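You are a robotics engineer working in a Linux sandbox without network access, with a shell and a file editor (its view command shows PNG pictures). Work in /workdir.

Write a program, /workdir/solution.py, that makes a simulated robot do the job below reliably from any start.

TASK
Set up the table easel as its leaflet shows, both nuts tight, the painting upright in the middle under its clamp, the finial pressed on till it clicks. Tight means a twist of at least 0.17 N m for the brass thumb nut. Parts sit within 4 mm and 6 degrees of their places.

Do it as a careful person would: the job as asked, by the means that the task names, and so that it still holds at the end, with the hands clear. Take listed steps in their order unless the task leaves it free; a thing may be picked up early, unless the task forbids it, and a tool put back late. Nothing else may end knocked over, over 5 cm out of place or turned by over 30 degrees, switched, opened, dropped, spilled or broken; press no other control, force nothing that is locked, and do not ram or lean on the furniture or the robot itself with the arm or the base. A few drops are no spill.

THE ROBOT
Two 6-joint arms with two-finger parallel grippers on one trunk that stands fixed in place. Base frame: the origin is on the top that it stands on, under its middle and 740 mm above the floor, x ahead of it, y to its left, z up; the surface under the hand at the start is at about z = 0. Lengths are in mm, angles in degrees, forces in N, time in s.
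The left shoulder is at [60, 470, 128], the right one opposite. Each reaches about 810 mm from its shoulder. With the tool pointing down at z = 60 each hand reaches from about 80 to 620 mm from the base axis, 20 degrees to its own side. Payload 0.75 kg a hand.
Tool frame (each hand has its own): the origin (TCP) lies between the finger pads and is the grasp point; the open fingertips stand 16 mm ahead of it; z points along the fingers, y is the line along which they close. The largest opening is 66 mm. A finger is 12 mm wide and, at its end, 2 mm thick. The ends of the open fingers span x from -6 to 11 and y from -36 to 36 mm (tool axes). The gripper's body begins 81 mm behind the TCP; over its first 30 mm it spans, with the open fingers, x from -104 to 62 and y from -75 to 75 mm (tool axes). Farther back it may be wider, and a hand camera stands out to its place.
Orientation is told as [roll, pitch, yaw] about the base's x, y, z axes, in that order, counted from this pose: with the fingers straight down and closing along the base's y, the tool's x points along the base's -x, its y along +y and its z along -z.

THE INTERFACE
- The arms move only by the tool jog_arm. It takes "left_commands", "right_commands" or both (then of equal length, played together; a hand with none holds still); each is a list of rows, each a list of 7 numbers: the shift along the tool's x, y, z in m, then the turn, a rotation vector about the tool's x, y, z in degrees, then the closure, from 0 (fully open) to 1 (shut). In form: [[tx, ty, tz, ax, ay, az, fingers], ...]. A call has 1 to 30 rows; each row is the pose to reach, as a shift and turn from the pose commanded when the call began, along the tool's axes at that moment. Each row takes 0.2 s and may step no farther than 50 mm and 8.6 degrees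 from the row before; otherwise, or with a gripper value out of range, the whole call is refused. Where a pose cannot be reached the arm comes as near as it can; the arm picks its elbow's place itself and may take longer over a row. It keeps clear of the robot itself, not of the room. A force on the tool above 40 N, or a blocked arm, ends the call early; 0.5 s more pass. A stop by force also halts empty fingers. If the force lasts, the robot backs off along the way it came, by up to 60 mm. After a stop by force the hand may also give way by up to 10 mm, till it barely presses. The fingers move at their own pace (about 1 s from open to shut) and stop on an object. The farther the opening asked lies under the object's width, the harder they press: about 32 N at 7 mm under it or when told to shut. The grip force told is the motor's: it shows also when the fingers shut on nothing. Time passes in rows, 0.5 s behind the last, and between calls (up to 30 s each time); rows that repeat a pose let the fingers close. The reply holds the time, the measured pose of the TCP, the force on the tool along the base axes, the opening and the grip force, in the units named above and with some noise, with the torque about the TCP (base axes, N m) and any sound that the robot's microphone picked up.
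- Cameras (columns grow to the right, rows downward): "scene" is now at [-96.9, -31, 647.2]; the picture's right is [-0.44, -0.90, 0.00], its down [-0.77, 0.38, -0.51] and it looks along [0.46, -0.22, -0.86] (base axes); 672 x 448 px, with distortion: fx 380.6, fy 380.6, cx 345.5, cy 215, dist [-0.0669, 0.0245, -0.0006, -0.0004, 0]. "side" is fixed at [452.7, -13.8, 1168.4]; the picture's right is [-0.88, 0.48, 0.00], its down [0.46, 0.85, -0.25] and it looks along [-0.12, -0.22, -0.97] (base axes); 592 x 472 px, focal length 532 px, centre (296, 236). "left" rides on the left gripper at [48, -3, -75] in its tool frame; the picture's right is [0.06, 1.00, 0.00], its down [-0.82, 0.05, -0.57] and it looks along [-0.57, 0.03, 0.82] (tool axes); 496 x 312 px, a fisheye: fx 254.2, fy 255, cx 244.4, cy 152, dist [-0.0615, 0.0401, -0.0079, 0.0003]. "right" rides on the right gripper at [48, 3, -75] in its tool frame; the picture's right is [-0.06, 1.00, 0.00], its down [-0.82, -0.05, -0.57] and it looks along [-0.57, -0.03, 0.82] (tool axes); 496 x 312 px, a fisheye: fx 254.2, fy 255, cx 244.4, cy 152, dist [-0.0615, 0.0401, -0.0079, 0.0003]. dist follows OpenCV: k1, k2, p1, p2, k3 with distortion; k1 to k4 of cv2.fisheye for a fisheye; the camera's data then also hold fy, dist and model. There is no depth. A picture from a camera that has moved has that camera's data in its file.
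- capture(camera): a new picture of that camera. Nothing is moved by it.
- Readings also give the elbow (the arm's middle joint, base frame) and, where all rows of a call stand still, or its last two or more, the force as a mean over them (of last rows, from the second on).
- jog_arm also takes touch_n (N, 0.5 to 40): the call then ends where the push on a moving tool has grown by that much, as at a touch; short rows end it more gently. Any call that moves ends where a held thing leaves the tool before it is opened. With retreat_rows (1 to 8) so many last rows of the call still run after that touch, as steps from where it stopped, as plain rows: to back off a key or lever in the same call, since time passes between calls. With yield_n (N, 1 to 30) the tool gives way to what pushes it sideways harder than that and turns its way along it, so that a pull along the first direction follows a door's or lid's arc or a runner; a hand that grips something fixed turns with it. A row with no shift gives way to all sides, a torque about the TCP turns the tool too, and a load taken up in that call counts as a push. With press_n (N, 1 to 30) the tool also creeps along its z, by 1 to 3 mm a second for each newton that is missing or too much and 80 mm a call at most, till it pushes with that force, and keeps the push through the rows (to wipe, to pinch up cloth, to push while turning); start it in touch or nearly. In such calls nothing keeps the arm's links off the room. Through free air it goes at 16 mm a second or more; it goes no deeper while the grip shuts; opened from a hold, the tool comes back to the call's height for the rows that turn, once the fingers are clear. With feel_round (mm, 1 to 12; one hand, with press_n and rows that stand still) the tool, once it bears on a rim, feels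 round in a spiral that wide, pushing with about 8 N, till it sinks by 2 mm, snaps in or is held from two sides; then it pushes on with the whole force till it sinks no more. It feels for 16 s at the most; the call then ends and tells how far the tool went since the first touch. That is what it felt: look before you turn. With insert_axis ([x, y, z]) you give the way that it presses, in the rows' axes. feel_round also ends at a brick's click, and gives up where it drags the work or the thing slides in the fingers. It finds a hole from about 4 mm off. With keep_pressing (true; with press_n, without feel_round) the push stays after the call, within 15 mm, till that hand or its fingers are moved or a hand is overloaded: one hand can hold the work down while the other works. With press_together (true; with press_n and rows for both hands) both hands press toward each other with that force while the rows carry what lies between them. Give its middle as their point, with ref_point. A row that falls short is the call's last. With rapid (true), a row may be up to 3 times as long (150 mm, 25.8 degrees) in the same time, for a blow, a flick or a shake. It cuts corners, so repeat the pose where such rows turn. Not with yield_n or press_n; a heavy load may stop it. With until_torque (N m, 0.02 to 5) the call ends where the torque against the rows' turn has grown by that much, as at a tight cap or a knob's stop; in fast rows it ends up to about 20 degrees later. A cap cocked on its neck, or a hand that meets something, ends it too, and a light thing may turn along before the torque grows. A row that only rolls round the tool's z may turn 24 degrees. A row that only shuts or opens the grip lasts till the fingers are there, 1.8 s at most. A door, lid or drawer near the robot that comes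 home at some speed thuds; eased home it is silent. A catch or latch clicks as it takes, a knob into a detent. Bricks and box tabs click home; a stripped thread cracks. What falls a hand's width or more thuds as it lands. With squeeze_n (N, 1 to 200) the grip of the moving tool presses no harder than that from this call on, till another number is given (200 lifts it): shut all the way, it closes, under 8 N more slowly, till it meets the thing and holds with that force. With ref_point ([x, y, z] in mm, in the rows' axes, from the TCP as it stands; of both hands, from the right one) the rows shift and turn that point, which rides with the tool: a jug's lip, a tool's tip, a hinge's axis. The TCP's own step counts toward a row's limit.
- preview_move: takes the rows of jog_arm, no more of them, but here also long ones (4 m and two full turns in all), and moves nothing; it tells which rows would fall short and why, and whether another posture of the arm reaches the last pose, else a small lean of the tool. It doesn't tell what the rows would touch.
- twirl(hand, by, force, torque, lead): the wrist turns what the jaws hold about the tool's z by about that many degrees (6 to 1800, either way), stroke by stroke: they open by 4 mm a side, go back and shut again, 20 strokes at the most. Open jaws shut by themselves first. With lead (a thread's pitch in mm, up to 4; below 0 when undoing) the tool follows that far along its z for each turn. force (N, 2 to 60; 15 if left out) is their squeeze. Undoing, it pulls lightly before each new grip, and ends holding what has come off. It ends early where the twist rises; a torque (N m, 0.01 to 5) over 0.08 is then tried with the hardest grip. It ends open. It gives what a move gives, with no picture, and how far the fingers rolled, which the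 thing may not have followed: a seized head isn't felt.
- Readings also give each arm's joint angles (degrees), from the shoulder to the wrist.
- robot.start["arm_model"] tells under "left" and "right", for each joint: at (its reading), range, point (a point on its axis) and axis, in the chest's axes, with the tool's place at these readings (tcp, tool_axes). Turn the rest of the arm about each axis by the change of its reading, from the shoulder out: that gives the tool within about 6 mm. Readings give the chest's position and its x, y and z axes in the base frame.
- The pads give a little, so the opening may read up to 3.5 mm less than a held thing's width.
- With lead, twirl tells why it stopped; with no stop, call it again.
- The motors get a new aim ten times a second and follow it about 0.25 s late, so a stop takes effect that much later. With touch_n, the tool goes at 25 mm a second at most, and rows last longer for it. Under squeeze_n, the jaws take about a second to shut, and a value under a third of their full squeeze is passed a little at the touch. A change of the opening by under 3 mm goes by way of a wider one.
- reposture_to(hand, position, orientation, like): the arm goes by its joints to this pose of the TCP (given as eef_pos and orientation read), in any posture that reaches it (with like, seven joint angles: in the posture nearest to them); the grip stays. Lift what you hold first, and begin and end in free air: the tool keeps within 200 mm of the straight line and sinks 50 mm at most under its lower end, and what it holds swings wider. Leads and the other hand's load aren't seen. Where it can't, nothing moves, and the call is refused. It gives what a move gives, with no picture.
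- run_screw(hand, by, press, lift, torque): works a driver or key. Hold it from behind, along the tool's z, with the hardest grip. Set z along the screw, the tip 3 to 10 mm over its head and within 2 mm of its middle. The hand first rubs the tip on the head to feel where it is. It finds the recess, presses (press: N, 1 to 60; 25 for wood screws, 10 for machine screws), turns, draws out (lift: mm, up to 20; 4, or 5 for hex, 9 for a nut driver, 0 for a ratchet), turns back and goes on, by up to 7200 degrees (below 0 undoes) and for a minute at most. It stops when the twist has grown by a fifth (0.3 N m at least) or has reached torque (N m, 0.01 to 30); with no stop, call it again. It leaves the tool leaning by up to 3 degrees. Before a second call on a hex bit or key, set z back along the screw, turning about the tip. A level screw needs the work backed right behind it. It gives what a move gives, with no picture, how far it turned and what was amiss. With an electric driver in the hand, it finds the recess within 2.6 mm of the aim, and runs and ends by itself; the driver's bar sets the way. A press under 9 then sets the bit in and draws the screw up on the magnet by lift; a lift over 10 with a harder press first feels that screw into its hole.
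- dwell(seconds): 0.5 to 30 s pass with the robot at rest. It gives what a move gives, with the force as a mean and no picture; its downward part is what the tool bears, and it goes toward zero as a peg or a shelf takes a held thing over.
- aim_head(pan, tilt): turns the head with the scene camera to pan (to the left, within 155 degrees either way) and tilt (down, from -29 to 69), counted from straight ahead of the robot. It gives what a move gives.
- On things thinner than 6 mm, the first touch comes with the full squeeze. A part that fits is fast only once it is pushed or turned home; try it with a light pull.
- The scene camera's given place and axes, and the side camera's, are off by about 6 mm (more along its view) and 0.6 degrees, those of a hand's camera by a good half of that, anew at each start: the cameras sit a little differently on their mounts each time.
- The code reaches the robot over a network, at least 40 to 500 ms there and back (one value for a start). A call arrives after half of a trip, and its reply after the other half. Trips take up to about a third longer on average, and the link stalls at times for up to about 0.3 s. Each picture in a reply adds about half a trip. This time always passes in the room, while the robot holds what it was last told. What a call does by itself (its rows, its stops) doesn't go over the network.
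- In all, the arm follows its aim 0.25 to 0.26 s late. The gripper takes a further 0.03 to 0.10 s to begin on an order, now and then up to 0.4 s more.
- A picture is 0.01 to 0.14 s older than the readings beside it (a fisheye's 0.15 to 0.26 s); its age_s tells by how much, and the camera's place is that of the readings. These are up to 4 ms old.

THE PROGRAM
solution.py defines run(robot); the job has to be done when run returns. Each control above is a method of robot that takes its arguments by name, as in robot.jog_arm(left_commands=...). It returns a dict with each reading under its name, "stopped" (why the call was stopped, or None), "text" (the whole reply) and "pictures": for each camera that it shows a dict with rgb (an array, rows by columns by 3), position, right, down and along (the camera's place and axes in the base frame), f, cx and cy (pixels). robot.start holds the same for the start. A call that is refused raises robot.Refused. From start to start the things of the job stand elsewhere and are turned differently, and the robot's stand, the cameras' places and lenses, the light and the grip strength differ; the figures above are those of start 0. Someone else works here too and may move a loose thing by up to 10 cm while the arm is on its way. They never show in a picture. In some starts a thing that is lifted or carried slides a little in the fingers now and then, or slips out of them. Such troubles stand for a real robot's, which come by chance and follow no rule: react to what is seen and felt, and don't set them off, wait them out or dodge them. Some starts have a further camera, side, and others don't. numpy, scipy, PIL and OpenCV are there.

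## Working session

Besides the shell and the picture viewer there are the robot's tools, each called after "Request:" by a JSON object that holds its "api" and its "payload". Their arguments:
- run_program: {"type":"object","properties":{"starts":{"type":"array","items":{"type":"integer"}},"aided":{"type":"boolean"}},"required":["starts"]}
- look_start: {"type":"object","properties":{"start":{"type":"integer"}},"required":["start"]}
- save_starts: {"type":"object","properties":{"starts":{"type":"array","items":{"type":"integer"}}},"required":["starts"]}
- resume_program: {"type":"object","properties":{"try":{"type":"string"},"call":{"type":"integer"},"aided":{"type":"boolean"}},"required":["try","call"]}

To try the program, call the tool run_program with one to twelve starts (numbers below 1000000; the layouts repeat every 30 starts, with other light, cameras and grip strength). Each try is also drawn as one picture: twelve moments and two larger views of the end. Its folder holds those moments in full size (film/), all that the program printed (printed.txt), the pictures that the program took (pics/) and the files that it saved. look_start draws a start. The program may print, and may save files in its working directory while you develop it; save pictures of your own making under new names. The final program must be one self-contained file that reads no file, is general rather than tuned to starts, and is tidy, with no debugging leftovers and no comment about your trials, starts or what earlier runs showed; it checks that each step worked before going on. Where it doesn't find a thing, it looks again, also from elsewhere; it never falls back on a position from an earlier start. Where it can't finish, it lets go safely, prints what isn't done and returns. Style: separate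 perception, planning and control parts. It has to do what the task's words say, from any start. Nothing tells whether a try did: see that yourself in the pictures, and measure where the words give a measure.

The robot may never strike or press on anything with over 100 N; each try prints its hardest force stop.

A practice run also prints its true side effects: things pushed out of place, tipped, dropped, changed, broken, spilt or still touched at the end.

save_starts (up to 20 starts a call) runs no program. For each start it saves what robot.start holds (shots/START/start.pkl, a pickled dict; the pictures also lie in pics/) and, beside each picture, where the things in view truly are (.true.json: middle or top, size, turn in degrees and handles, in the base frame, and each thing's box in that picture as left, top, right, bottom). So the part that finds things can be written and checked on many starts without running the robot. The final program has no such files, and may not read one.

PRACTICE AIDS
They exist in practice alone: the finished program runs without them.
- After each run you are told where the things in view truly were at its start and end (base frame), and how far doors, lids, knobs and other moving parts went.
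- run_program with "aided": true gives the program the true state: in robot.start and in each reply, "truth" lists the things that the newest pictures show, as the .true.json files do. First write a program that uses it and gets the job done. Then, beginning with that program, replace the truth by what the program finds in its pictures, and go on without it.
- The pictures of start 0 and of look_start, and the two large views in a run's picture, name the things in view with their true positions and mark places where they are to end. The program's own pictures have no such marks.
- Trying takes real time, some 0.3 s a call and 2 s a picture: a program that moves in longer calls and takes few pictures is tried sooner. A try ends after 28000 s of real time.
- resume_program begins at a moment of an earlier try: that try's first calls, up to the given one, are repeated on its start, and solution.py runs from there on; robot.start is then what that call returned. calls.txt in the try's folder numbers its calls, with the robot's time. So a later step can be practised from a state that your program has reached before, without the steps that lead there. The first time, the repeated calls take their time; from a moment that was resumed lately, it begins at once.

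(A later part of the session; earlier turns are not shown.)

View /workdir/v/a.png

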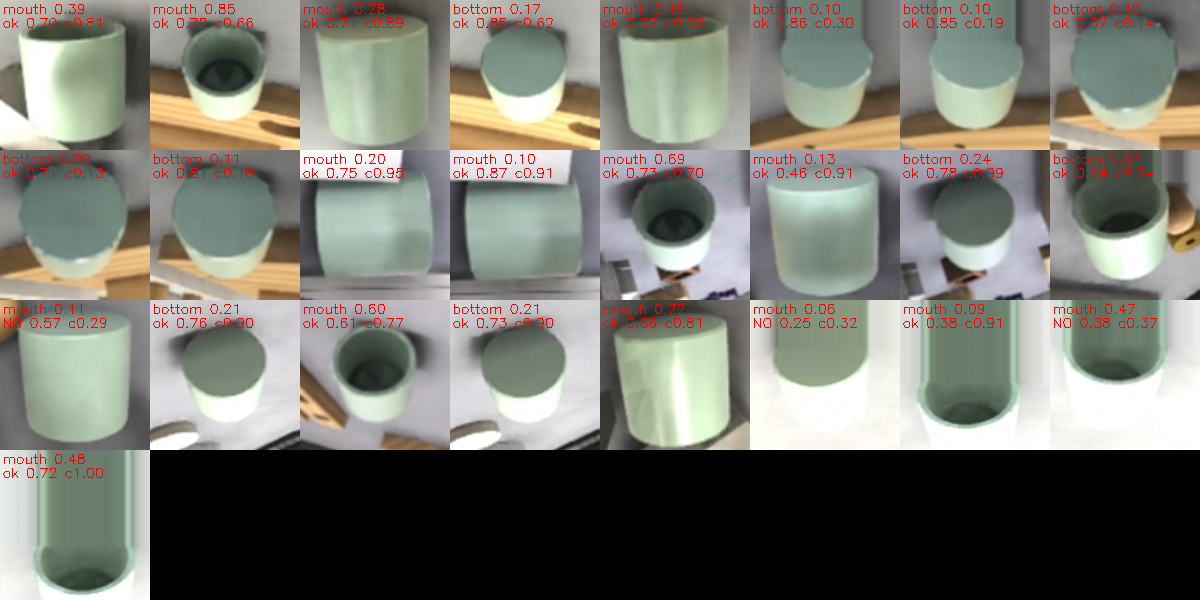

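```bash
cd /workdir; cp solution.py /tmp/solution_061.py; rm -rf /tmp/src_061; cp -r src /tmp/src_061; wc -l solution.py; head -22 solution.py; grep -n "open(\|pickle\|imwrite\|truth\|sys\.\|print(" solution.py | grep -v "is_open("
```

```text
2831 solution.py
"""Sets up the table easel as its leaflet shows.

The file has these parts, in this order:
  models       geometry, the robot's build, and the kit's parts with the leaflet's steps;
  perception   finds the parts in pictures by colour and edges, and calibrates an arm on the easel's base;
  planning     chooses the arm, the grasp, the viewpoints and the routes;
  control      moves the arms, fits each part by sight and feel, checks it, and recovers from setbacks.
"""
import collections
import contextlib
import copy
import functools
import itertools
import re

import cv2
import numpy as np
from scipy.optimize import least_squares, linprog
from scipy.spatial import ConvexHull
from scipy.spatial.transform import Rotation


2190:        print("Setback: %s" % setback)
2831:    print("Not done: " + ", ".join(undone) if undone else "The easel is set up.")
```

Request:
{"api": "run_program", "payload": {"starts": [672,673,674,675,676,677,678,679,680,681,682,683]}}

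```text
start 672: the program ran to its end; ended at 1240 s after 649 calls; force stops 0; side effects: none; picture: runs/061_start672/film.png
truly, at the start (base frame, mm): easel base middle [294.0, -222.0, 28.0], turned -93.0 degrees; easel post middle [309.0, -401.0, 84.0], turned -90.0 degrees; square collar middle [394.0, -73.0, 11.0], turned -86.0 degrees; easel post middle [364.0, -401.0, 84.0], turned -90.0 degrees; square collar middle [508.0, -103.0, 11.0], turned -96.0 degrees; canvas ledge middle [144.0, 6.0, 8.0], turned -68.0 degrees; head rail middle [263.0, 0.0, 7.0], turned -123.0 degrees; easel mast middle [419.0, -401.0, 106.0], turned -90.0 degrees; tulip painting middle [575.0, -71.0, 83.0], turned -101.0 degrees; canvas clamp middle [453.0, 38.0, 10.0], turned -80.0 degrees; water dipper middle [401.0, -478.0, 19.0], turned -104.0 degrees; short round brush middle [214.0, -401.0, 70.0], turned -90.0 degrees; short round brush middle [259.0, -401.0, 70.0], turned -90.0 degrees; brass thumb nut middle [148.0, -364.0, 7.0], turned 34.0 degrees; brass thumb nut middle [218.0, -474.0, 7.0], turned 34.0 degrees; wooden finial middle [324.0, -465.0, 11.0], turned 6.0 degrees
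truly, at the end (base frame, mm): easel base middle [294.0, -222.0, 28.0], turned -93.0 degrees; easel post middle [330.0, -174.0, 105.0], turned 177.0 degrees; square collar middle [316.0, -273.0, 63.0], turned -93.0 degrees; easel post middle [324.0, -273.0, 105.0], turned -94.0 degrees; square collar middle [322.0, -173.0, 63.0], turned -94.0 degrees; canvas ledge middle [312.0, -223.0, 83.0], turned -93.0 degrees; head rail middle [338.0, -224.0, 162.0], turned -93.0 degrees; easel mast middle [341.0, -225.0, 177.0], turned 87.0 degrees; tulip painting middle [317.0, -224.0, 161.0], turned -93.0 degrees; canvas clamp middle [342.0, -225.0, 236.0], turned -93.0 degrees; water dipper middle [246.0, -143.0, 31.0], turned -85.0 degrees; short round brush middle [230.0, -286.0, 70.0], turned -63.0 degrees; short round brush middle [253.0, -316.0, 70.0], turned 147.0 degrees; brass thumb nut middle [343.0, -174.0, 176.0], turned -140.0 degrees; brass thumb nut middle [338.0, -274.0, 176.0], turned -41.0 degrees; wooden finial middle [361.0, -226.0, 275.0], turned 2.0 degrees
Setback: no grasp was found
The easel is set up.

start 673: the program ran to its end; ended at 1388 s after 723 calls; force stops 0; side effects: none; picture: runs/061_start673/film.png
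truly, at the start (base frame, mm): easel base middle [260.0, -155.0, 28.0], turned -88.0 degrees; easel post middle [256.0, -345.0, 84.0], turned -96.0 degrees; square collar middle [378.0, -108.0, 11.0], turned -88.0 degrees; easel post middle [311.0, -350.0, 84.0], turned -96.0 degrees; square collar middle [380.0, -16.0, 11.0], turned -81.0 degrees; canvas ledge middle [200.0, 92.0, 8.0], turned -59.0 degrees; head rail middle [301.0, 78.0, 7.0], turned -96.0 degrees; easel mast middle [366.0, -355.0, 106.0], turned -96.0 degrees; tulip painting middle [456.0, -42.0, 83.0], turned -109.0 degrees; canvas clamp middle [434.0, 115.0, 10.0], turned -122.0 degrees; water dipper middle [399.0, -453.0, 19.0], turned -105.0 degrees; short round brush middle [162.0, -335.0, 70.0], turned -96.0 degrees; short round brush middle [207.0, -340.0, 70.0], turned -96.0 degrees; brass thumb nut middle [176.0, -465.0, 7.0], turned -30.0 degrees; brass thumb nut middle [248.0, -461.0, 7.0], turned -17.0 degrees; wooden finial middle [440.0, -319.0, 11.0], turned -16.0 degrees
truly, at the end (base frame, mm): easel base middle [260.0, -155.0, 28.0], turned -88.0 degrees; easel post middle [294.0, -204.0, 105.0], turned -179.0 degrees; square collar middle [286.0, -204.0, 63.0], turned -179.0 degrees; easel post middle [291.0, -104.0, 105.0], turned 1.0 degrees; square collar middle [284.0, -104.0, 63.0], turned -89.0 degrees; canvas ledge middle [278.0, -154.0, 83.0], turned -88.0 degrees; head rail middle [304.0, -154.0, 162.0], turned -89.0 degrees; easel mast middle [307.0, -153.0, 177.0], turned 91.0 degrees; tulip painting middle [283.0, -155.0, 161.0], turned -88.0 degrees; canvas clamp middle [307.0, -153.0, 236.0], turned -89.0 degrees; water dipper middle [206.0, -80.0, 31.0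], turned 51.0 degrees; short round brush middle [201.0, -225.0, 70.0], turned -66.0 degrees; short round brush middle [226.0, -252.0, 70.0], turned -127.0 degrees; brass thumb nut middle [308.0, -203.0, 176.0], turned 75.0 degrees; brass thumb nut middle [305.0, -104.0, 176.0], turned -168.0 degrees; wooden finial middle [327.0, -153.0, 275.0], turned -45.0 degrees
Setback: the nut isn't where it was seen
The easel is set up.

start 674: the program ran to its end; ended at 1379 s after 794 calls; force stops 0; side effects: none; picture: runs/061_start674/film.png
truly, at the start (base frame, mm): easel base middle [245.0, -168.0, 28.0], turned -83.0 degrees; easel post middle [271.0, -350.0, 84.0], turned -96.0 degrees; square collar middle [378.0, -13.0, 11.0], turned -97.0 degrees; easel post middle [326.0, -356.0, 84.0], turned -96.0 degrees; square collar middle [316.0, 32.0, 11.0], turned -87.0 degrees; canvas ledge middle [176.0, 51.0, 8.0], turned -82.0 degrees; head rail middle [261.0, 41.0, 7.0], turned -98.0 degrees; easel mast middle [380.0, -362.0, 106.0], turned -96.0 degrees; tulip painting middle [464.0, 108.0, 83.0], turned -105.0 degrees; canvas clamp middle [327.0, 149.0, 10.0], turned -95.0 degrees; water dipper middle [472.0, -395.0, 19.0], turned -63.0 degrees; short round brush middle [177.0, -340.0, 70.0], turned -96.0 degrees; short round brush middle [221.0, -345.0, 70.0], turned -96.0 degrees; brass thumb nut middle [284.0, -489.0, 7.0], turned -22.0 degrees; brass thumb nut middle [303.0, -439.0, 7.0], turned 15.0 degrees; wooden finial middle [367.0, -457.0, 11.0], turned 11.0 degrees
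truly, at the end (base frame, mm): easel base middle [245.0, -168.0, 28.0], turned -83.0 degrees; easel post middle [271.0, -112.0, 105.0], turned -173.0 degrees; square collar middle [263.0, -115.0, 63.0], turned 7.0 degrees; easel post middle [284.0, -211.0, 109.0], turned 97.0 degrees; square collar middle [275.0, -214.0, 63.0], turned 97.0 degrees; canvas ledge middle [262.0, -164.0, 83.0], turned -83.0 degrees; head rail middle [288.0, -157.0, 164.0], turned -83.0 degrees; easel mast middle [291.0, -156.0, 177.0], turned 97.0 degrees; tulip painting middle [266.0, -164.0, 161.0], turned -83.0 degrees; canvas clamp middle [290.0, -152.0, 236.0], turned -83.0 degrees; water dipper middle [472.0, -395.0, 19.0], turned -63.0 degrees; short round brush middle [177.0, -340.0, 70.0], turned -96.0 degrees; short round brush middle [221.0, -345.0, 70.0], turned -96.0 degrees; brass thumb nut middle [284.0, -107.0, 176.0], turned -49.0 degrees; brass thumb nut middle [297.0, -206.0, 180.0], turned 98.0 degrees; wooden finial middle [147.0, -4.0, 11.0], turned -165.0 degrees
Setback: the mast isn't where it was seen
Setback: the finial doesn't click
Setback: the finial doesn't click
Setback: the finial isn't where it was seen
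Setback: the finial doesn't click
Setback: the finial doesn't click
Setback: the finial doesn't click
Setback: the finial doesn't click
Setback: the finial doesn't click
Setback: the finial doesn't click
Setback: the finial doesn't click
Not done: finial, dipper, red brush, blue brush

start 675: the program ran to its end; ended at 1048 s after 657 calls; force stops 0; side effects: none; picture: runs/061_start675/film.png
truly, at the start (base frame, mm): easel base middle [286.0, -227.0, 28.0], turned -95.0 degrees; easel post middle [294.0, -408.0, 84.0], turned -90.0 degrees; square collar middle [387.0, -56.0, 11.0], turned -86.0 degrees; easel post middle [349.0, -408.0, 84.0], turned -90.0 degrees; square collar middle [354.0, 23.0, 11.0], turned -97.0 degrees; canvas ledge middle [166.0, 7.0, 8.0], turned -122.0 degrees; head rail middle [285.0, 22.0, 7.0], turned -84.0 degrees; easel mast middle [404.0, -408.0, 106.0], turned -90.0 degrees; tulip painting middle [455.0, -102.0, 83.0], turned -98.0 degrees; canvas clamp middle [383.0, 117.0, 10.0], turned -55.0 degrees; water dipper middle [406.0, -546.0, 19.0], turned -57.0 degrees; short round brush middle [199.0, -408.0, 70.0], turned -90.0 degrees; short round brush middle [244.0, -408.0, 70.0], turned -90.0 degrees; brass thumb nut middle [206.0, -523.0, 7.0], turned -13.0 degrees; brass thumb nut middle [251.0, -475.0, 7.0], turned 8.0 degrees; wooden finial middle [338.0, -488.0, 11.0], turned 6.0 degrees
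truly, at the end (base frame, mm): easel base middle [286.0, -227.0, 28.0], turned -95.0 degrees; easel post middle [323.0, -180.0, 105.0], turned -5.0 degrees; square collar middle [315.0, -180.0, 63.0], turned -95.0 degrees; easel post middle [314.0, -280.0, 105.0], turned -96.0 degrees; square collar middle [306.0, -279.0, 63.0], turned 84.0 degrees; canvas ledge middle [303.0, -229.0, 83.0], turned -95.0 degrees; head rail middle [329.0, -231.0, 162.0], turned -95.0 degrees; easel mast middle [333.0, -232.0, 177.0], turned -95.0 degrees; tulip painting middle [308.0, -231.0, 161.0], turned -95.0 degrees; canvas clamp middle [333.0, -232.0, 236.0], turned -95.0 degrees; water dipper middle [240.0, -148.0, 31.0], turned 65.0 degrees; short round brush middle [219.0, -290.0, 70.0], turned 48.0 degrees; short round brush middle [241.0, -320.0, 70.0], turned 143.0 degrees; brass thumb nut middle [336.0, -182.0, 176.0], turned -118.0 degrees; brass thumb nut middle [327.0, -281.0, 176.0], turned -178.0 degrees; wooden finial middle [352.0, -233.0, 275.0], turned 53.0 degrees
Setback: the base, the rack, the painting or the leaflet wasn't found
Setback: the collar isn't where it was seen
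Setback: the fingers didn't get down to the clamp
The easel is set up.

start 676: the program ran to its end; ended at 1160 s after 673 calls; force stops 0; side effects: none; picture: runs/061_start676/film.png
truly, at the start (base frame, mm): easel base middle [269.0, -169.0, 28.0], turned -92.0 degrees; easel post middle [268.0, -351.0, 84.0], turned -91.0 degrees; square collar middle [437.0, -48.0, 11.0], turned -118.0 degrees; easel post middle [323.0, -352.0, 84.0], turned -91.0 degrees; square collar middle [401.0, 20.0, 11.0], turned -58.0 degrees; canvas ledge middle [181.0, 71.0, 8.0], turned -79.0 degrees; head rail middle [310.0, 53.0, 7.0], turned -100.0 degrees; easel mast middle [378.0, -353.0, 106.0], turned -91.0 degrees; tulip painting middle [469.0, 58.0, 83.0], turned -97.0 degrees; canvas clamp middle [380.0, 156.0, 10.0], turned -74.0 degrees; water dipper middle [313.0, -497.0, 19.0], turned -67.0 degrees; short round brush middle [173.0, -349.0, 70.0], turned -91.0 degrees; short round brush middle [218.0, -350.0, 70.0], turned -91.0 degrees; brass thumb nut middle [186.0, -451.0, 7.0], turned 10.0 degrees; brass thumb nut middle [292.0, -439.0, 7.0], turned 3.0 degrees; wooden finial middle [411.0, -418.0, 11.0], turned 28.0 degrees
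truly, at the end (base frame, mm): easel base middle [269.0, -169.0, 28.0], turned -92.0 degrees; easel post middle [303.0, -121.0, 105.0], turned -3.0 degrees; square collar middle [291.0, -220.0, 63.0], turned 177.0 degrees; easel post middle [299.0, -220.0, 105.0], turned -3.0 degrees; square collar middle [295.0, -120.0, 63.0], turned -93.0 degrees; canvas ledge middle [286.0, -170.0, 83.0], turned -92.0 degrees; head rail middle [312.0, -171.0, 162.0], turned -92.0 degrees; easel mast middle [315.0, -172.0, 177.0], turned 88.0 degrees; tulip painting middle [291.0, -171.0, 161.0], turned -93.0 degrees; canvas clamp middle [316.0, -171.0, 236.0], turned -93.0 degrees; water dipper middle [220.0, -91.0, 31.0], turned -39.0 degrees; short round brush middle [205.0, -235.0, 70.0], turned -63.0 degrees; short round brush middle [228.0, -264.0, 70.0], turned -116.0 degrees; brass thumb nut middle [312.0, -221.0, 176.0], turned -124.0 degrees; brass thumb nut middle [316.0, -121.0, 176.0], turned -28.0 degrees; wooden finial middle [335.0, -172.0, 275.0], turned 26.0 degrees
The easel is set up.

start 677: the program ran to its end; ended at 1004 s after 610 calls; force stops 0; side effects: none; picture: runs/061_start677/film.png
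truly, at the start (base frame, mm): easel base middle [275.0, -161.0, 28.0], turned -93.0 degrees; easel post middle [220.0, -359.0, 84.0], turned -88.0 degrees; square collar middle [371.0, 7.0, 11.0], turned -89.0 degrees; easel post middle [275.0, -357.0, 84.0], turned -88.0 degrees; square collar middle [426.0, -54.0, 11.0], turned -59.0 degrees; canvas ledge middle [119.0, -28.0, 8.0], turned -86.0 degrees; head rail middle [283.0, 45.0, 7.0], turned -119.0 degrees; easel mast middle [330.0, -356.0, 106.0], turned -88.0 degrees; tulip painting middle [464.0, 71.0, 83.0], turned -103.0 degrees; canvas clamp middle [273.0, 155.0, 10.0], turned -66.0 degrees; water dipper middle [424.0, -369.0, 19.0], turned -117.0 degrees; short round brush middle [125.0, -362.0, 70.0], turned -88.0 degrees; short round brush middle [170.0, -361.0, 70.0], turned -88.0 degrees; brass thumb nut middle [286.0, -474.0, 7.0], turned 2.0 degrees; brass thumb nut middle [185.0, -431.0, 7.0], turned -31.0 degrees; wooden finial middle [347.0, -434.0, 11.0], turned -28.0 degrees
truly, at the end (base frame, mm): easel base middle [275.0, -161.0, 28.0], turned -93.0 degrees; easel post middle [310.0, -113.0, 105.0], turned -4.0 degrees; square collar middle [303.0, -112.0, 63.0], turned -93.0 degrees; easel post middle [304.0, -212.0, 105.0], turned -4.0 degrees; square collar middle [297.0, -212.0, 63.0], turned 176.0 degrees; canvas ledge middle [292.0, -161.0, 83.0], turned -93.0 degrees; head rail middle [318.0, -163.0, 162.0], turned -93.0 degrees; easel mast middle [321.0, -163.0, 177.0], turned 87.0 degrees; tulip painting middle [297.0, -161.0, 161.0], turned -93.0 degrees; canvas clamp middle [321.0, -163.0, 237.0], turned -93.0 degrees; water dipper middle [228.0, -83.0, 31.0], turned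 61.0 degrees; short round brush middle [210.0, -225.0, 70.0], turned -33.0 degrees; short round brush middle [233.0, -254.0, 70.0], turned -170.0 degrees; brass thumb nut middle [323.0, -114.0, 176.0], turned -53.0 degrees; brass thumb nut middle [317.0, -213.0, 176.0], turned 103.0 degrees; wooden finial middle [340.0, -164.0, 276.0], turned -112.0 degrees
The easel is set up.

start 678: the program ran to its end; ended at 1280 s after 646 calls; force stops 0; side effects: none; picture: runs/061_start678/film.png
truly, at the start (base frame, mm): easel base middle [329.0, -213.0, 28.0], turned -92.0 degrees; easel post middle [302.0, -410.0, 84.0], turned -89.0 degrees; square collar middle [465.0, -83.0, 11.0], turned -66.0 degrees; easel post middle [357.0, -409.0, 84.0], turned -89.0 degrees; square collar middle [416.0, 20.0, 11.0], turned -62.0 degrees; canvas ledge middle [188.0, 0.0, 8.0], turned -99.0 degrees; head rail middle [287.0, 3.0, 7.0], turned -88.0 degrees; easel mast middle [412.0, -408.0, 106.0], turned -89.0 degrees; tulip painting middle [566.0, -22.0, 83.0], turned -61.0 degrees; canvas clamp middle [437.0, 107.0, 10.0], turned -55.0 degrees; water dipper middle [387.0, -545.0, 19.0], turned -119.0 degrees; short round brush middle [207.0, -411.0, 70.0], turned -89.0 degrees; short round brush middle [252.0, -410.0, 70.0], turned -89.0 degrees; brass thumb nut middle [189.0, -489.0, 7.0], turned -15.0 degrees; brass thumb nut middle [235.0, -506.0, 7.0], turned 25.0 degrees; wooden finial middle [435.0, -481.0, 11.0], turned -23.0 degrees
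truly, at the end (base frame, mm): easel base middle [329.0, -213.0, 28.0], turned -92.0 degrees; easel post middle [363.0, -165.0, 105.0], turned -2.0 degrees; square collar middle [353.0, -264.0, 63.0], turned -2.0 degrees; easel post middle [360.0, -265.0, 105.0], turned -92.0 degrees; square collar middle [356.0, -164.0, 63.0], turned -92.0 degrees; canvas ledge middle [347.0, -214.0, 83.0], turned -92.0 degrees; head rail middle [373.0, -215.0, 162.0], turned -92.0 degrees; easel mast middle [376.0, -215.0, 177.0], turned -92.0 degrees; tulip painting middle [352.0, -214.0, 161.0], turned -92.0 degrees; canvas clamp middle [377.0, -215.0, 236.0], turned -92.0 degrees; water dipper middle [279.0, -136.0, 31.0], turned -98.0 degrees; short round brush middle [267.0, -280.0, 70.0], turned -62.0 degrees; short round brush middle [290.0, -308.0, 70.0], turned 147.0 degrees; brass thumb nut middle [374.0, -265.0, 176.0], turned -123.0 degrees; brass thumb nut middle [377.0, -165.0, 176.0], turned -69.0 degrees; wooden finial middle [396.0, -216.0, 275.0], turned 111.0 degrees
The easel is set up.

start 679: the program ran to its end; ended at 1338 s after 759 calls; force stops 0; side effects: none; picture: runs/061_start679/film.png
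truly, at the start (base frame, mm): easel base middle [317.0, -223.0, 28.0], turned -95.0 degrees; easel post middle [348.0, -405.0, 84.0], turned -84.0 degrees; square collar middle [464.0, -84.0, 11.0], turned -93.0 degrees; easel post middle [403.0, -399.0, 84.0], turned -84.0 degrees; square collar middle [369.0, 13.0, 11.0], turned -94.0 degrees; canvas ledge middle [194.0, 27.0, 8.0], turned -94.0 degrees; head rail middle [318.0, -13.0, 7.0], turned -86.0 degrees; easel mast middle [457.0, -393.0, 106.0], turned -84.0 degrees; tulip painting middle [496.0, 48.0, 83.0], turned -67.0 degrees; canvas clamp middle [380.0, 97.0, 10.0], turned -102.0 degrees; water dipper middle [462.0, -491.0, 19.0], turned -64.0 degrees; short round brush middle [254.0, -415.0, 70.0], turned -84.0 degrees; short round brush middle [298.0, -410.0, 70.0], turned -84.0 degrees; brass thumb nut middle [135.0, -360.0, 7.0], turned -14.0 degrees; brass thumb nut middle [176.0, -445.0, 7.0], turned 4.0 degrees; wooden finial middle [252.0, -532.0, 11.0], turned 6.0 degrees
truly, at the end (base frame, mm): easel base middle [317.0, -223.0, 28.0], turned -95.0 degrees; easel post middle [355.0, -176.0, 105.0], turned -6.0 degrees; square collar middle [337.0, -275.0, 63.0], turned -95.0 degrees; easel post middle [345.0, -276.0, 105.0], turned -96.0 degrees; square collar middle [347.0, -175.0, 63.0], turned -96.0 degrees; canvas ledge middle [335.0, -225.0, 83.0], turned -95.0 degrees; head rail middle [361.0, -227.0, 162.0], turned -95.0 degrees; easel mast middle [364.0, -227.0, 177.0], turned -95.0 degrees; tulip painting middle [340.0, -227.0, 161.0], turned -96.0 degrees; canvas clamp middle [365.0, -228.0, 236.0], turned -95.0 degrees; water dipper middle [273.0, -143.0, 31.0], turned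 96.0 degrees; short round brush middle [251.0, -285.0, 70.0], turned -109.0 degrees; short round brush middle [272.0, -315.0, 70.0], turned 32.0 degrees; brass thumb nut middle [368.0, -178.0, 176.0], turned 177.0 degrees; brass thumb nut middle [359.0, -277.0, 176.0], turned 127.0 degrees; wooden finial middle [384.0, -229.0, 275.0], turned -97.0 degrees
Setback: stopped in row 9 (right hand): the held thing left the tool; the commanded pose is now the measured one
The easel is set up.

start 680: the program ran to its end; ended at 807 s after 358 calls; force stops 0; side effects: none; picture: runs/061_start680/film.png
truly, at the start (base frame, mm): easel base middle [334.0, -218.0, 28.0], turned -99.0 degrees; easel post middle [324.0, -405.0, 84.0], turned -89.0 degrees; square collar middle [362.0, -54.0, 11.0], turned -92.0 degrees; easel post middle [379.0, -404.0, 84.0], turned -89.0 degrees; square collar middle [391.0, -12.0, 11.0], turned -87.0 degrees; canvas ledge middle [112.0, -8.0, 8.0], turned -90.0 degrees; head rail middle [311.0, 5.0, 7.0], turned -85.0 degrees; easel mast middle [434.0, -403.0, 106.0], turned -89.0 degrees; tulip painting middle [466.0, -21.0, 83.0], turned -92.0 degrees; canvas clamp middle [359.0, 120.0, 10.0], turned -107.0 degrees; water dipper middle [357.0, -540.0, 19.0], turned -76.0 degrees; short round brush middle [229.0, -407.0, 70.0], turned -89.0 degrees; short round brush middle [274.0, -406.0, 70.0], turned -89.0 degrees; brass thumb nut middle [124.0, -350.0, 7.0], turned -8.0 degrees; brass thumb nut middle [280.0, -508.0, 7.0], turned -16.0 degrees; wooden finial middle [376.0, -481.0, 11.0], turned -33.0 degrees
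truly, at the end (base frame, mm): easel base middle [334.0, -218.0, 28.0], turned -99.0 degrees; easel post middle [374.0, -174.0, 105.0], turned -9.0 degrees; square collar middle [367.0, -172.0, 63.0], turned -100.0 degrees; easel post middle [358.0, -272.0, 105.0], turned -9.0 degrees; square collar middle [350.0, -271.0, 63.0], turned -99.0 degrees; canvas ledge middle [351.0, -220.0, 83.0], turned -100.0 degrees; head rail middle [377.0, -225.0, 162.0], turned -100.0 degrees; easel mast middle [434.0, -403.0, 106.0], turned -89.0 degrees; tulip painting middle [466.0, -21.0, 83.0], turned -92.0 degrees; canvas clamp middle [359.0, 120.0, 10.0], turned -107.0 degrees; water dipper middle [357.0, -540.0, 19.0], turned -76.0 degrees; short round brush middle [229.0, -407.0, 70.0], turned -89.0 degrees; short round brush middle [274.0, -406.0, 70.0], turned -89.0 degrees; brass thumb nut middle [131.0, -406.0, 7.0], turned -8.0 degrees; brass thumb nut middle [388.0, -176.0, 176.0], turned -49.0 degrees; wooden finial middle [376.0, -481.0, 11.0], turned -33.0 degrees
Setback: the nut isn't where it was seen
Setback: no grasp was found
Setback: no grasp was found
Setback: no grasp was found
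Setback: no grasp was found
Setback: no grasp was found
Setback: no grasp was found
Setback: no grasp was found
Setback: no grasp was found
Setback: no grasp was found
Not done: right nut, mast, painting, clamp, finial, dipper, red brush, blue brush

start 681: the program ran to its end; ended at 1097 s after 598 calls; force stops 0; side effects: none; picture: runs/061_start681/film.png
truly, at the start (base frame, mm): easel base middle [257.0, -223.0, 28.0], turned -97.0 degrees; easel post middle [325.0, -396.0, 84.0], turned -89.0 degrees; square collar middle [374.0, -59.0, 11.0], turned -99.0 degrees; easel post middle [380.0, -395.0, 84.0], turned -89.0 degrees; square collar middle [327.0, 13.0, 11.0], turned -105.0 degrees; canvas ledge middle [188.0, 31.0, 8.0], turned -79.0 degrees; head rail middle [270.0, 33.0, 7.0], turned -95.0 degrees; easel mast middle [435.0, -395.0, 106.0], turned -89.0 degrees; tulip painting middle [473.0, 25.0, 83.0], turned -101.0 degrees; canvas clamp middle [345.0, 107.0, 10.0], turned -114.0 degrees; water dipper middle [411.0, -499.0, 19.0], turned -71.0 degrees; short round brush middle [230.0, -397.0, 70.0], turned -89.0 degrees; short round brush middle [275.0, -396.0, 70.0], turned -89.0 degrees; brass thumb nut middle [196.0, -483.0, 7.0], turned 35.0 degrees; brass thumb nut middle [277.0, -481.0, 7.0], turned 17.0 degrees; wooden finial middle [334.0, -495.0, 11.0], turned -28.0 degrees
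truly, at the end (base frame, mm): easel base middle [257.0, -223.0, 28.0], turned -97.0 degrees; easel post middle [296.0, -178.0, 105.0], turned 173.0 degrees; square collar middle [276.0, -275.0, 63.0], turned 82.0 degrees; easel post middle [284.0, -276.0, 105.0], turned -8.0 degrees; square collar middle [288.0, -176.0, 63.0], turned -97.0 degrees; canvas ledge middle [275.0, -225.0, 83.0], turned -97.0 degrees; head rail middle [301.0, -228.0, 162.0], turned -97.0 degrees; easel mast middle [304.0, -229.0, 177.0], turned 83.0 degrees; tulip painting middle [280.0, -226.0, 161.0], turned -97.0 degrees; canvas clamp middle [304.0, -229.0, 236.0], turned -97.0 degrees; water dipper middle [215.0, -141.0, 31.0], turned -57.0 degrees; short round brush middle [189.0, -283.0, 70.0], turned -82.0 degrees; short round brush middle [210.0, -314.0, 70.0], turned 180.0 degrees; brass thumb nut middle [297.0, -278.0, 176.0], turned -61.0 degrees; brass thumb nut middle [309.0, -179.0, 176.0], turned 20.0 degrees; wooden finial middle [324.0, -231.0, 275.0], turned -45.0 degrees
The easel is set up.

start 682: the program ran to its end; ended at 972 s after 596 calls; force stops 0; side effects: none; picture: runs/061_start682/film.png
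truly, at the start (base frame, mm): easel base middle [301.0, -219.0, 28.0], turned -75.0 degrees; easel post middle [361.0, -415.0, 84.0], turned -88.0 degrees; square collar middle [478.0, -93.0, 11.0], turned -59.0 degrees; easel post middle [416.0, -414.0, 84.0], turned -88.0 degrees; square collar middle [368.0, -25.0, 11.0], turned -59.0 degrees; canvas ledge middle [230.0, 9.0, 8.0], turned -87.0 degrees; head rail middle [307.0, 50.0, 7.0], turned -86.0 degrees; easel mast middle [471.0, -412.0, 106.0], turned -88.0 degrees; tulip painting middle [489.0, 15.0, 83.0], turned -84.0 degrees; canvas clamp middle [380.0, 106.0, 10.0], turned -65.0 degrees; water dipper middle [392.0, -553.0, 19.0], turned -59.0 degrees; short round brush middle [266.0, -418.0, 70.0], turned -88.0 degrees; short round brush middle [311.0, -417.0, 70.0], turned -88.0 degrees; brass thumb nut middle [196.0, -395.0, 7.0], turned -7.0 degrees; brass thumb nut middle [249.0, -526.0, 7.0], turned -23.0 degrees; wooden finial middle [403.0, -488.0, 11.0], turned 9.0 degrees
truly, at the end (base frame, mm): easel base middle [301.0, -220.0, 28.0], turned -74.0 degrees; easel post middle [318.0, -163.0, 105.0], turned 104.0 degrees; square collar middle [338.0, -261.0, 63.0], turned -75.0 degrees; easel post middle [345.0, -259.0, 105.0], turned -76.0 degrees; square collar middle [311.0, -165.0, 63.0], turned -75.0 degrees; canvas ledge middle [317.0, -215.0, 83.0], turned -74.0 degrees; head rail middle [342.0, -208.0, 162.0], turned -74.0 degrees; easel mast middle [345.0, -208.0, 177.0], turned -74.0 degrees; tulip painting middle [322.0, -214.0, 161.0], turned -74.0 degrees; canvas clamp middle [345.0, -208.0, 237.0], turned -74.0 degrees; water dipper middle [231.0, -161.0, 31.0], turned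 47.0 degrees; short round brush middle [261.0, -301.0, 70.0], turned -66.0 degrees; short round brush middle [292.0, -322.0, 70.0], turned 150.0 degrees; brass thumb nut middle [358.0, -256.0, 176.0], turned 34.0 degrees; brass thumb nut middle [331.0, -160.0, 176.0], turned -64.0 degrees; wooden finial middle [363.0, -203.0, 276.0], turned 106.0 degrees
The easel is set up.

start 683: the program ran to its end; ended at 1158 s after 699 calls; force stops 0; side effects: none; picture: runs/061_start683/film.png
truly, at the start (base frame, mm): easel base middle [256.0, -171.0, 28.0], turned -82.0 degrees; easel post middle [239.0, -358.0, 84.0], turned -93.0 degrees; square collar middle [388.0, -10.0, 11.0], turned -115.0 degrees; easel post middle [294.0, -361.0, 84.0], turned -93.0 degrees; square collar middle [389.0, 82.0, 11.0], turned -60.0 degrees; canvas ledge middle [214.0, 72.0, 8.0], turned -91.0 degrees; head rail middle [285.0, 36.0, 7.0], turned -89.0 degrees; easel mast middle [349.0, -363.0, 106.0], turned -93.0 degrees; tulip painting middle [520.0, 45.0, 83.0], turned -104.0 degrees; canvas clamp middle [413.0, 163.0, 10.0], turned -75.0 degrees; water dipper middle [402.0, -459.0, 19.0], turned -96.0 degrees; short round brush middle [144.0, -354.0, 70.0], turned -93.0 degrees; short round brush middle [189.0, -356.0, 70.0], turned -93.0 degrees; brass thumb nut middle [209.0, -477.0, 7.0], turned -13.0 degrees; brass thumb nut middle [344.0, -477.0, 7.0], turned -9.0 degrees; wooden finial middle [430.0, -324.0, 11.0], turned 23.0 degrees
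truly, at the end (base frame, mm): easel base middle [256.0, -171.0, 28.0], turned -82.0 degrees; easel post middle [295.0, -216.0, 105.0], turned -172.0 degrees; square collar middle [288.0, -217.0, 63.0], turned -172.0 degrees; easel post middle [281.0, -118.0, 105.0], turned -83.0 degrees; square collar middle [273.0, -118.0, 63.0], turned -82.0 degrees; canvas ledge middle [273.0, -169.0, 83.0], turned -82.0 degrees; head rail middle [299.0, -165.0, 162.0], turned -82.0 degrees; easel mast middle [302.0, -165.0, 177.0], turned 98.0 degrees; tulip painting middle [278.0, -168.0, 161.0], turned -82.0 degrees; canvas clamp middle [302.0, -166.0, 237.0], turned -82.0 degrees; water dipper middle [193.0, -105.0, 31.0], turned -95.0 degrees; short round brush middle [206.0, -247.0, 70.0], turned -52.0 degrees; short round brush middle [234.0, -272.0, 70.0], turned -127.0 degrees; brass thumb nut middle [308.0, -214.0, 176.0], turned 79.0 degrees; brass thumb nut middle [294.0, -116.0, 176.0], turned 68.0 degrees; wooden finial middle [321.0, -163.0, 276.0], turned 106.0 degrees
Setback: the head rail isn't where it was seen
The easel is set up.
```

```bash
cd /workdir; ls runs/061_start674/pics | grep png | sed 's/_.*//' | tr '\n' ' '; echo; grep -n "until_torque\|torque" runs/061_start674/calls.txt | cut -c1-160 | head -30; sed -n 215,220p runs/061_start674/calls.txt | cut -c1-200; cat dev/t_plan.py; sed -n 20,40p dev/t_608.py; grep -n -B1 -A12 "def leeway" src/p50_arm.py; grep -n "GUARDED_BULK\|PEDESTAL_BULK" src/p15_robot.py
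```

```text
000 000 000 000 007 010 012 016 018 021 023 026 029 031 034 036 039 041 052 059 067 072 077 079 082 093 102 107 111 114 116 125 136 144 149 151 154 164 173 180 185 187 189 198 210 216 222 226 229 231 240 246 250 258 262 267 269 271 273 282 287 291 299 305 315 321 329 336 352 354 356 364 370 374 381 388 394 400 408 417 429 432 434 436 438 440 442 452 459 474 476 481 484 486 488 490 492 494 496 499 501 511 520 525 530 532 534 536 544 551 553 556 566 572 577 581 583 585 594 600 606 617 624 630 642 649 651 653 656 664 669 681 687 705 707 709 719 724 737 744 756 762 764 775 780 792 798 810 817 819 829 834 846 
215 398.6 s jog_arm
216 398.8 s capture
217 400.9 s jog_arm
218 402.9 s jog_arm
219 407.8 s jog_arm
220 409.6 s jog_arm
import sys,time; sys.path.insert(0,'/workdir/dev')
from lib import *
from truth import things_from_truth
class FA(Arm):
    def __init__(s,side,off): s.side,s.offsets,s.barred,s.held,s.reading,s.trim,s.opening,s.closure=side,off,[],None,PARKED-off,np.zeros((2,6)),66,0
rng=np.random.default_rng(int(os.environ.get('SEED',0))); N=float(os.environ.get('NOISE',0))
for s in map(int,sys.argv[1:]) if len(sys.argv)>1 else range(30):
    room=Room(); room.things=things_from_truth(C.truth(s)); base=room.of_kind(BASE)[0]; base.step=BASE_STEP; room.easel['base']=base; out=[]; t0=time.time()
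    room.wall,room.wall_margin=lying(250,-598 if s%30 in (10,13,14,16,17,23,24,28) else -645,0),8
    arms={k:FA(k,N*rng.normal(size=6)*[.5,.5,.5,2.5,2.5,2.5]) for k in SIDES}
    for st in STEPS:
        seat=seat_for(st,room.easel); th=None
        for _ in range(5):
            if not [t for t in room.of_kind(st.kind) if t.step is None]: out.append('?'); break
            p=choose_work(arms,room,st)
            if p.cost==np.inf: out.append('%s:NONE'%st.kind.name[:3]); th=[t for t in room.of_kind(st.kind) if t.step is None][0]; break
            g=p.grasp.tool; tilt=np.degrees(np.arctan2(g[2,0],-g[2,2])); th=p.thing; narrow=p.opening<min(p.grasp.width+10,66)
            if p.cost>7 and (st.kind not in (COLLAR,LEDGE) or p.cost>10) or p.side=='left' or narrow or p.spot is not None or st.kind in (PAINTING,NUT) and tilt<-14:
                if not(st.kind is CLAMP and p.cost<11): out.append('%s%s%s%s:%.1f/%d'%(th.kind.name[:3],'(L)'*(p.side=='left'),'(R)'*(p.spot is not None),'(narrow)'*narrow,p.cost,round(tilt)))
            if p.spot is None: break
            th.frame=at_rest(p.spot); th.holder=room.of_kind(RACK)[0] if p.spot[2,3]>3 else None
        if th is None: th=Thing(st.kind,seat); room.things.append(th)
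        th.frame=seat; room.attach(th,st)
    print(s,' '.join(out),'%.0fs'%(time.time()-t0),flush=True)
            sh,up,fo,ha=arm_bulks('right',q,Bulk())
            row.append((Bulk.joined([up,fo,ha]).gap(p.obstacles),ha.gap(Bulk.joined([sh,up])),arm.leeway(q,op)+2,fingers_bulk(op).at(T).gap(p.obstacles)+2.5))
        if len(row)==2: out.append((np.min(row),k*7.5,np.min(row,0).round(1),q.round()))
    print('tilt %.0f cost %.1f'%(angle_between(g.tool[:3,2],-Z),g.cost),*[o[1:3] for o in sorted(out,key=lambda o:-o[0])[:3]])
99-
100:    def leeway(self, joints, opening):
101-        """How far the hand is from the zone that the robot keeps it out of; less near poses that were barred before."""
102-        aim = self.aim_for(joints, np.zeros(6))
103-        lessons = (0.15 * np.linalg.norm(difference(aim, other) * (1, 1, 1, 2, 2, 2)) - gap - 4
104-                   for other, gap in self.barred)
105-        return guard_gap(self.side, aim, opening) + min([0, *lessons])
106-
107-    def note_barred(self, reply, aims):
108-        """Takes up the first of some poses that the robot keeps the hand from, as its reply tells."""
109-        row = re.search(r"row (\d+): the arm would meet", reply["text"])
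110-        if row:
111-            aim = aims[min(int(row[1]), len(aims)) - 1]
112-            self.barred.append((aim, min(guard_gap(self.side, aim, self.opening), 15)))
71:PEDESTAL_BULK = Bulk.joined([octagon(194, (-128, -118)), octagon(136, (-128, -56)),
74:GUARDED_BULK = Bulk.of(*([(-x, x), (-y, y), (-128, -46)] for x, y in ((100, 45), (88, 70), (60, 89))))
```

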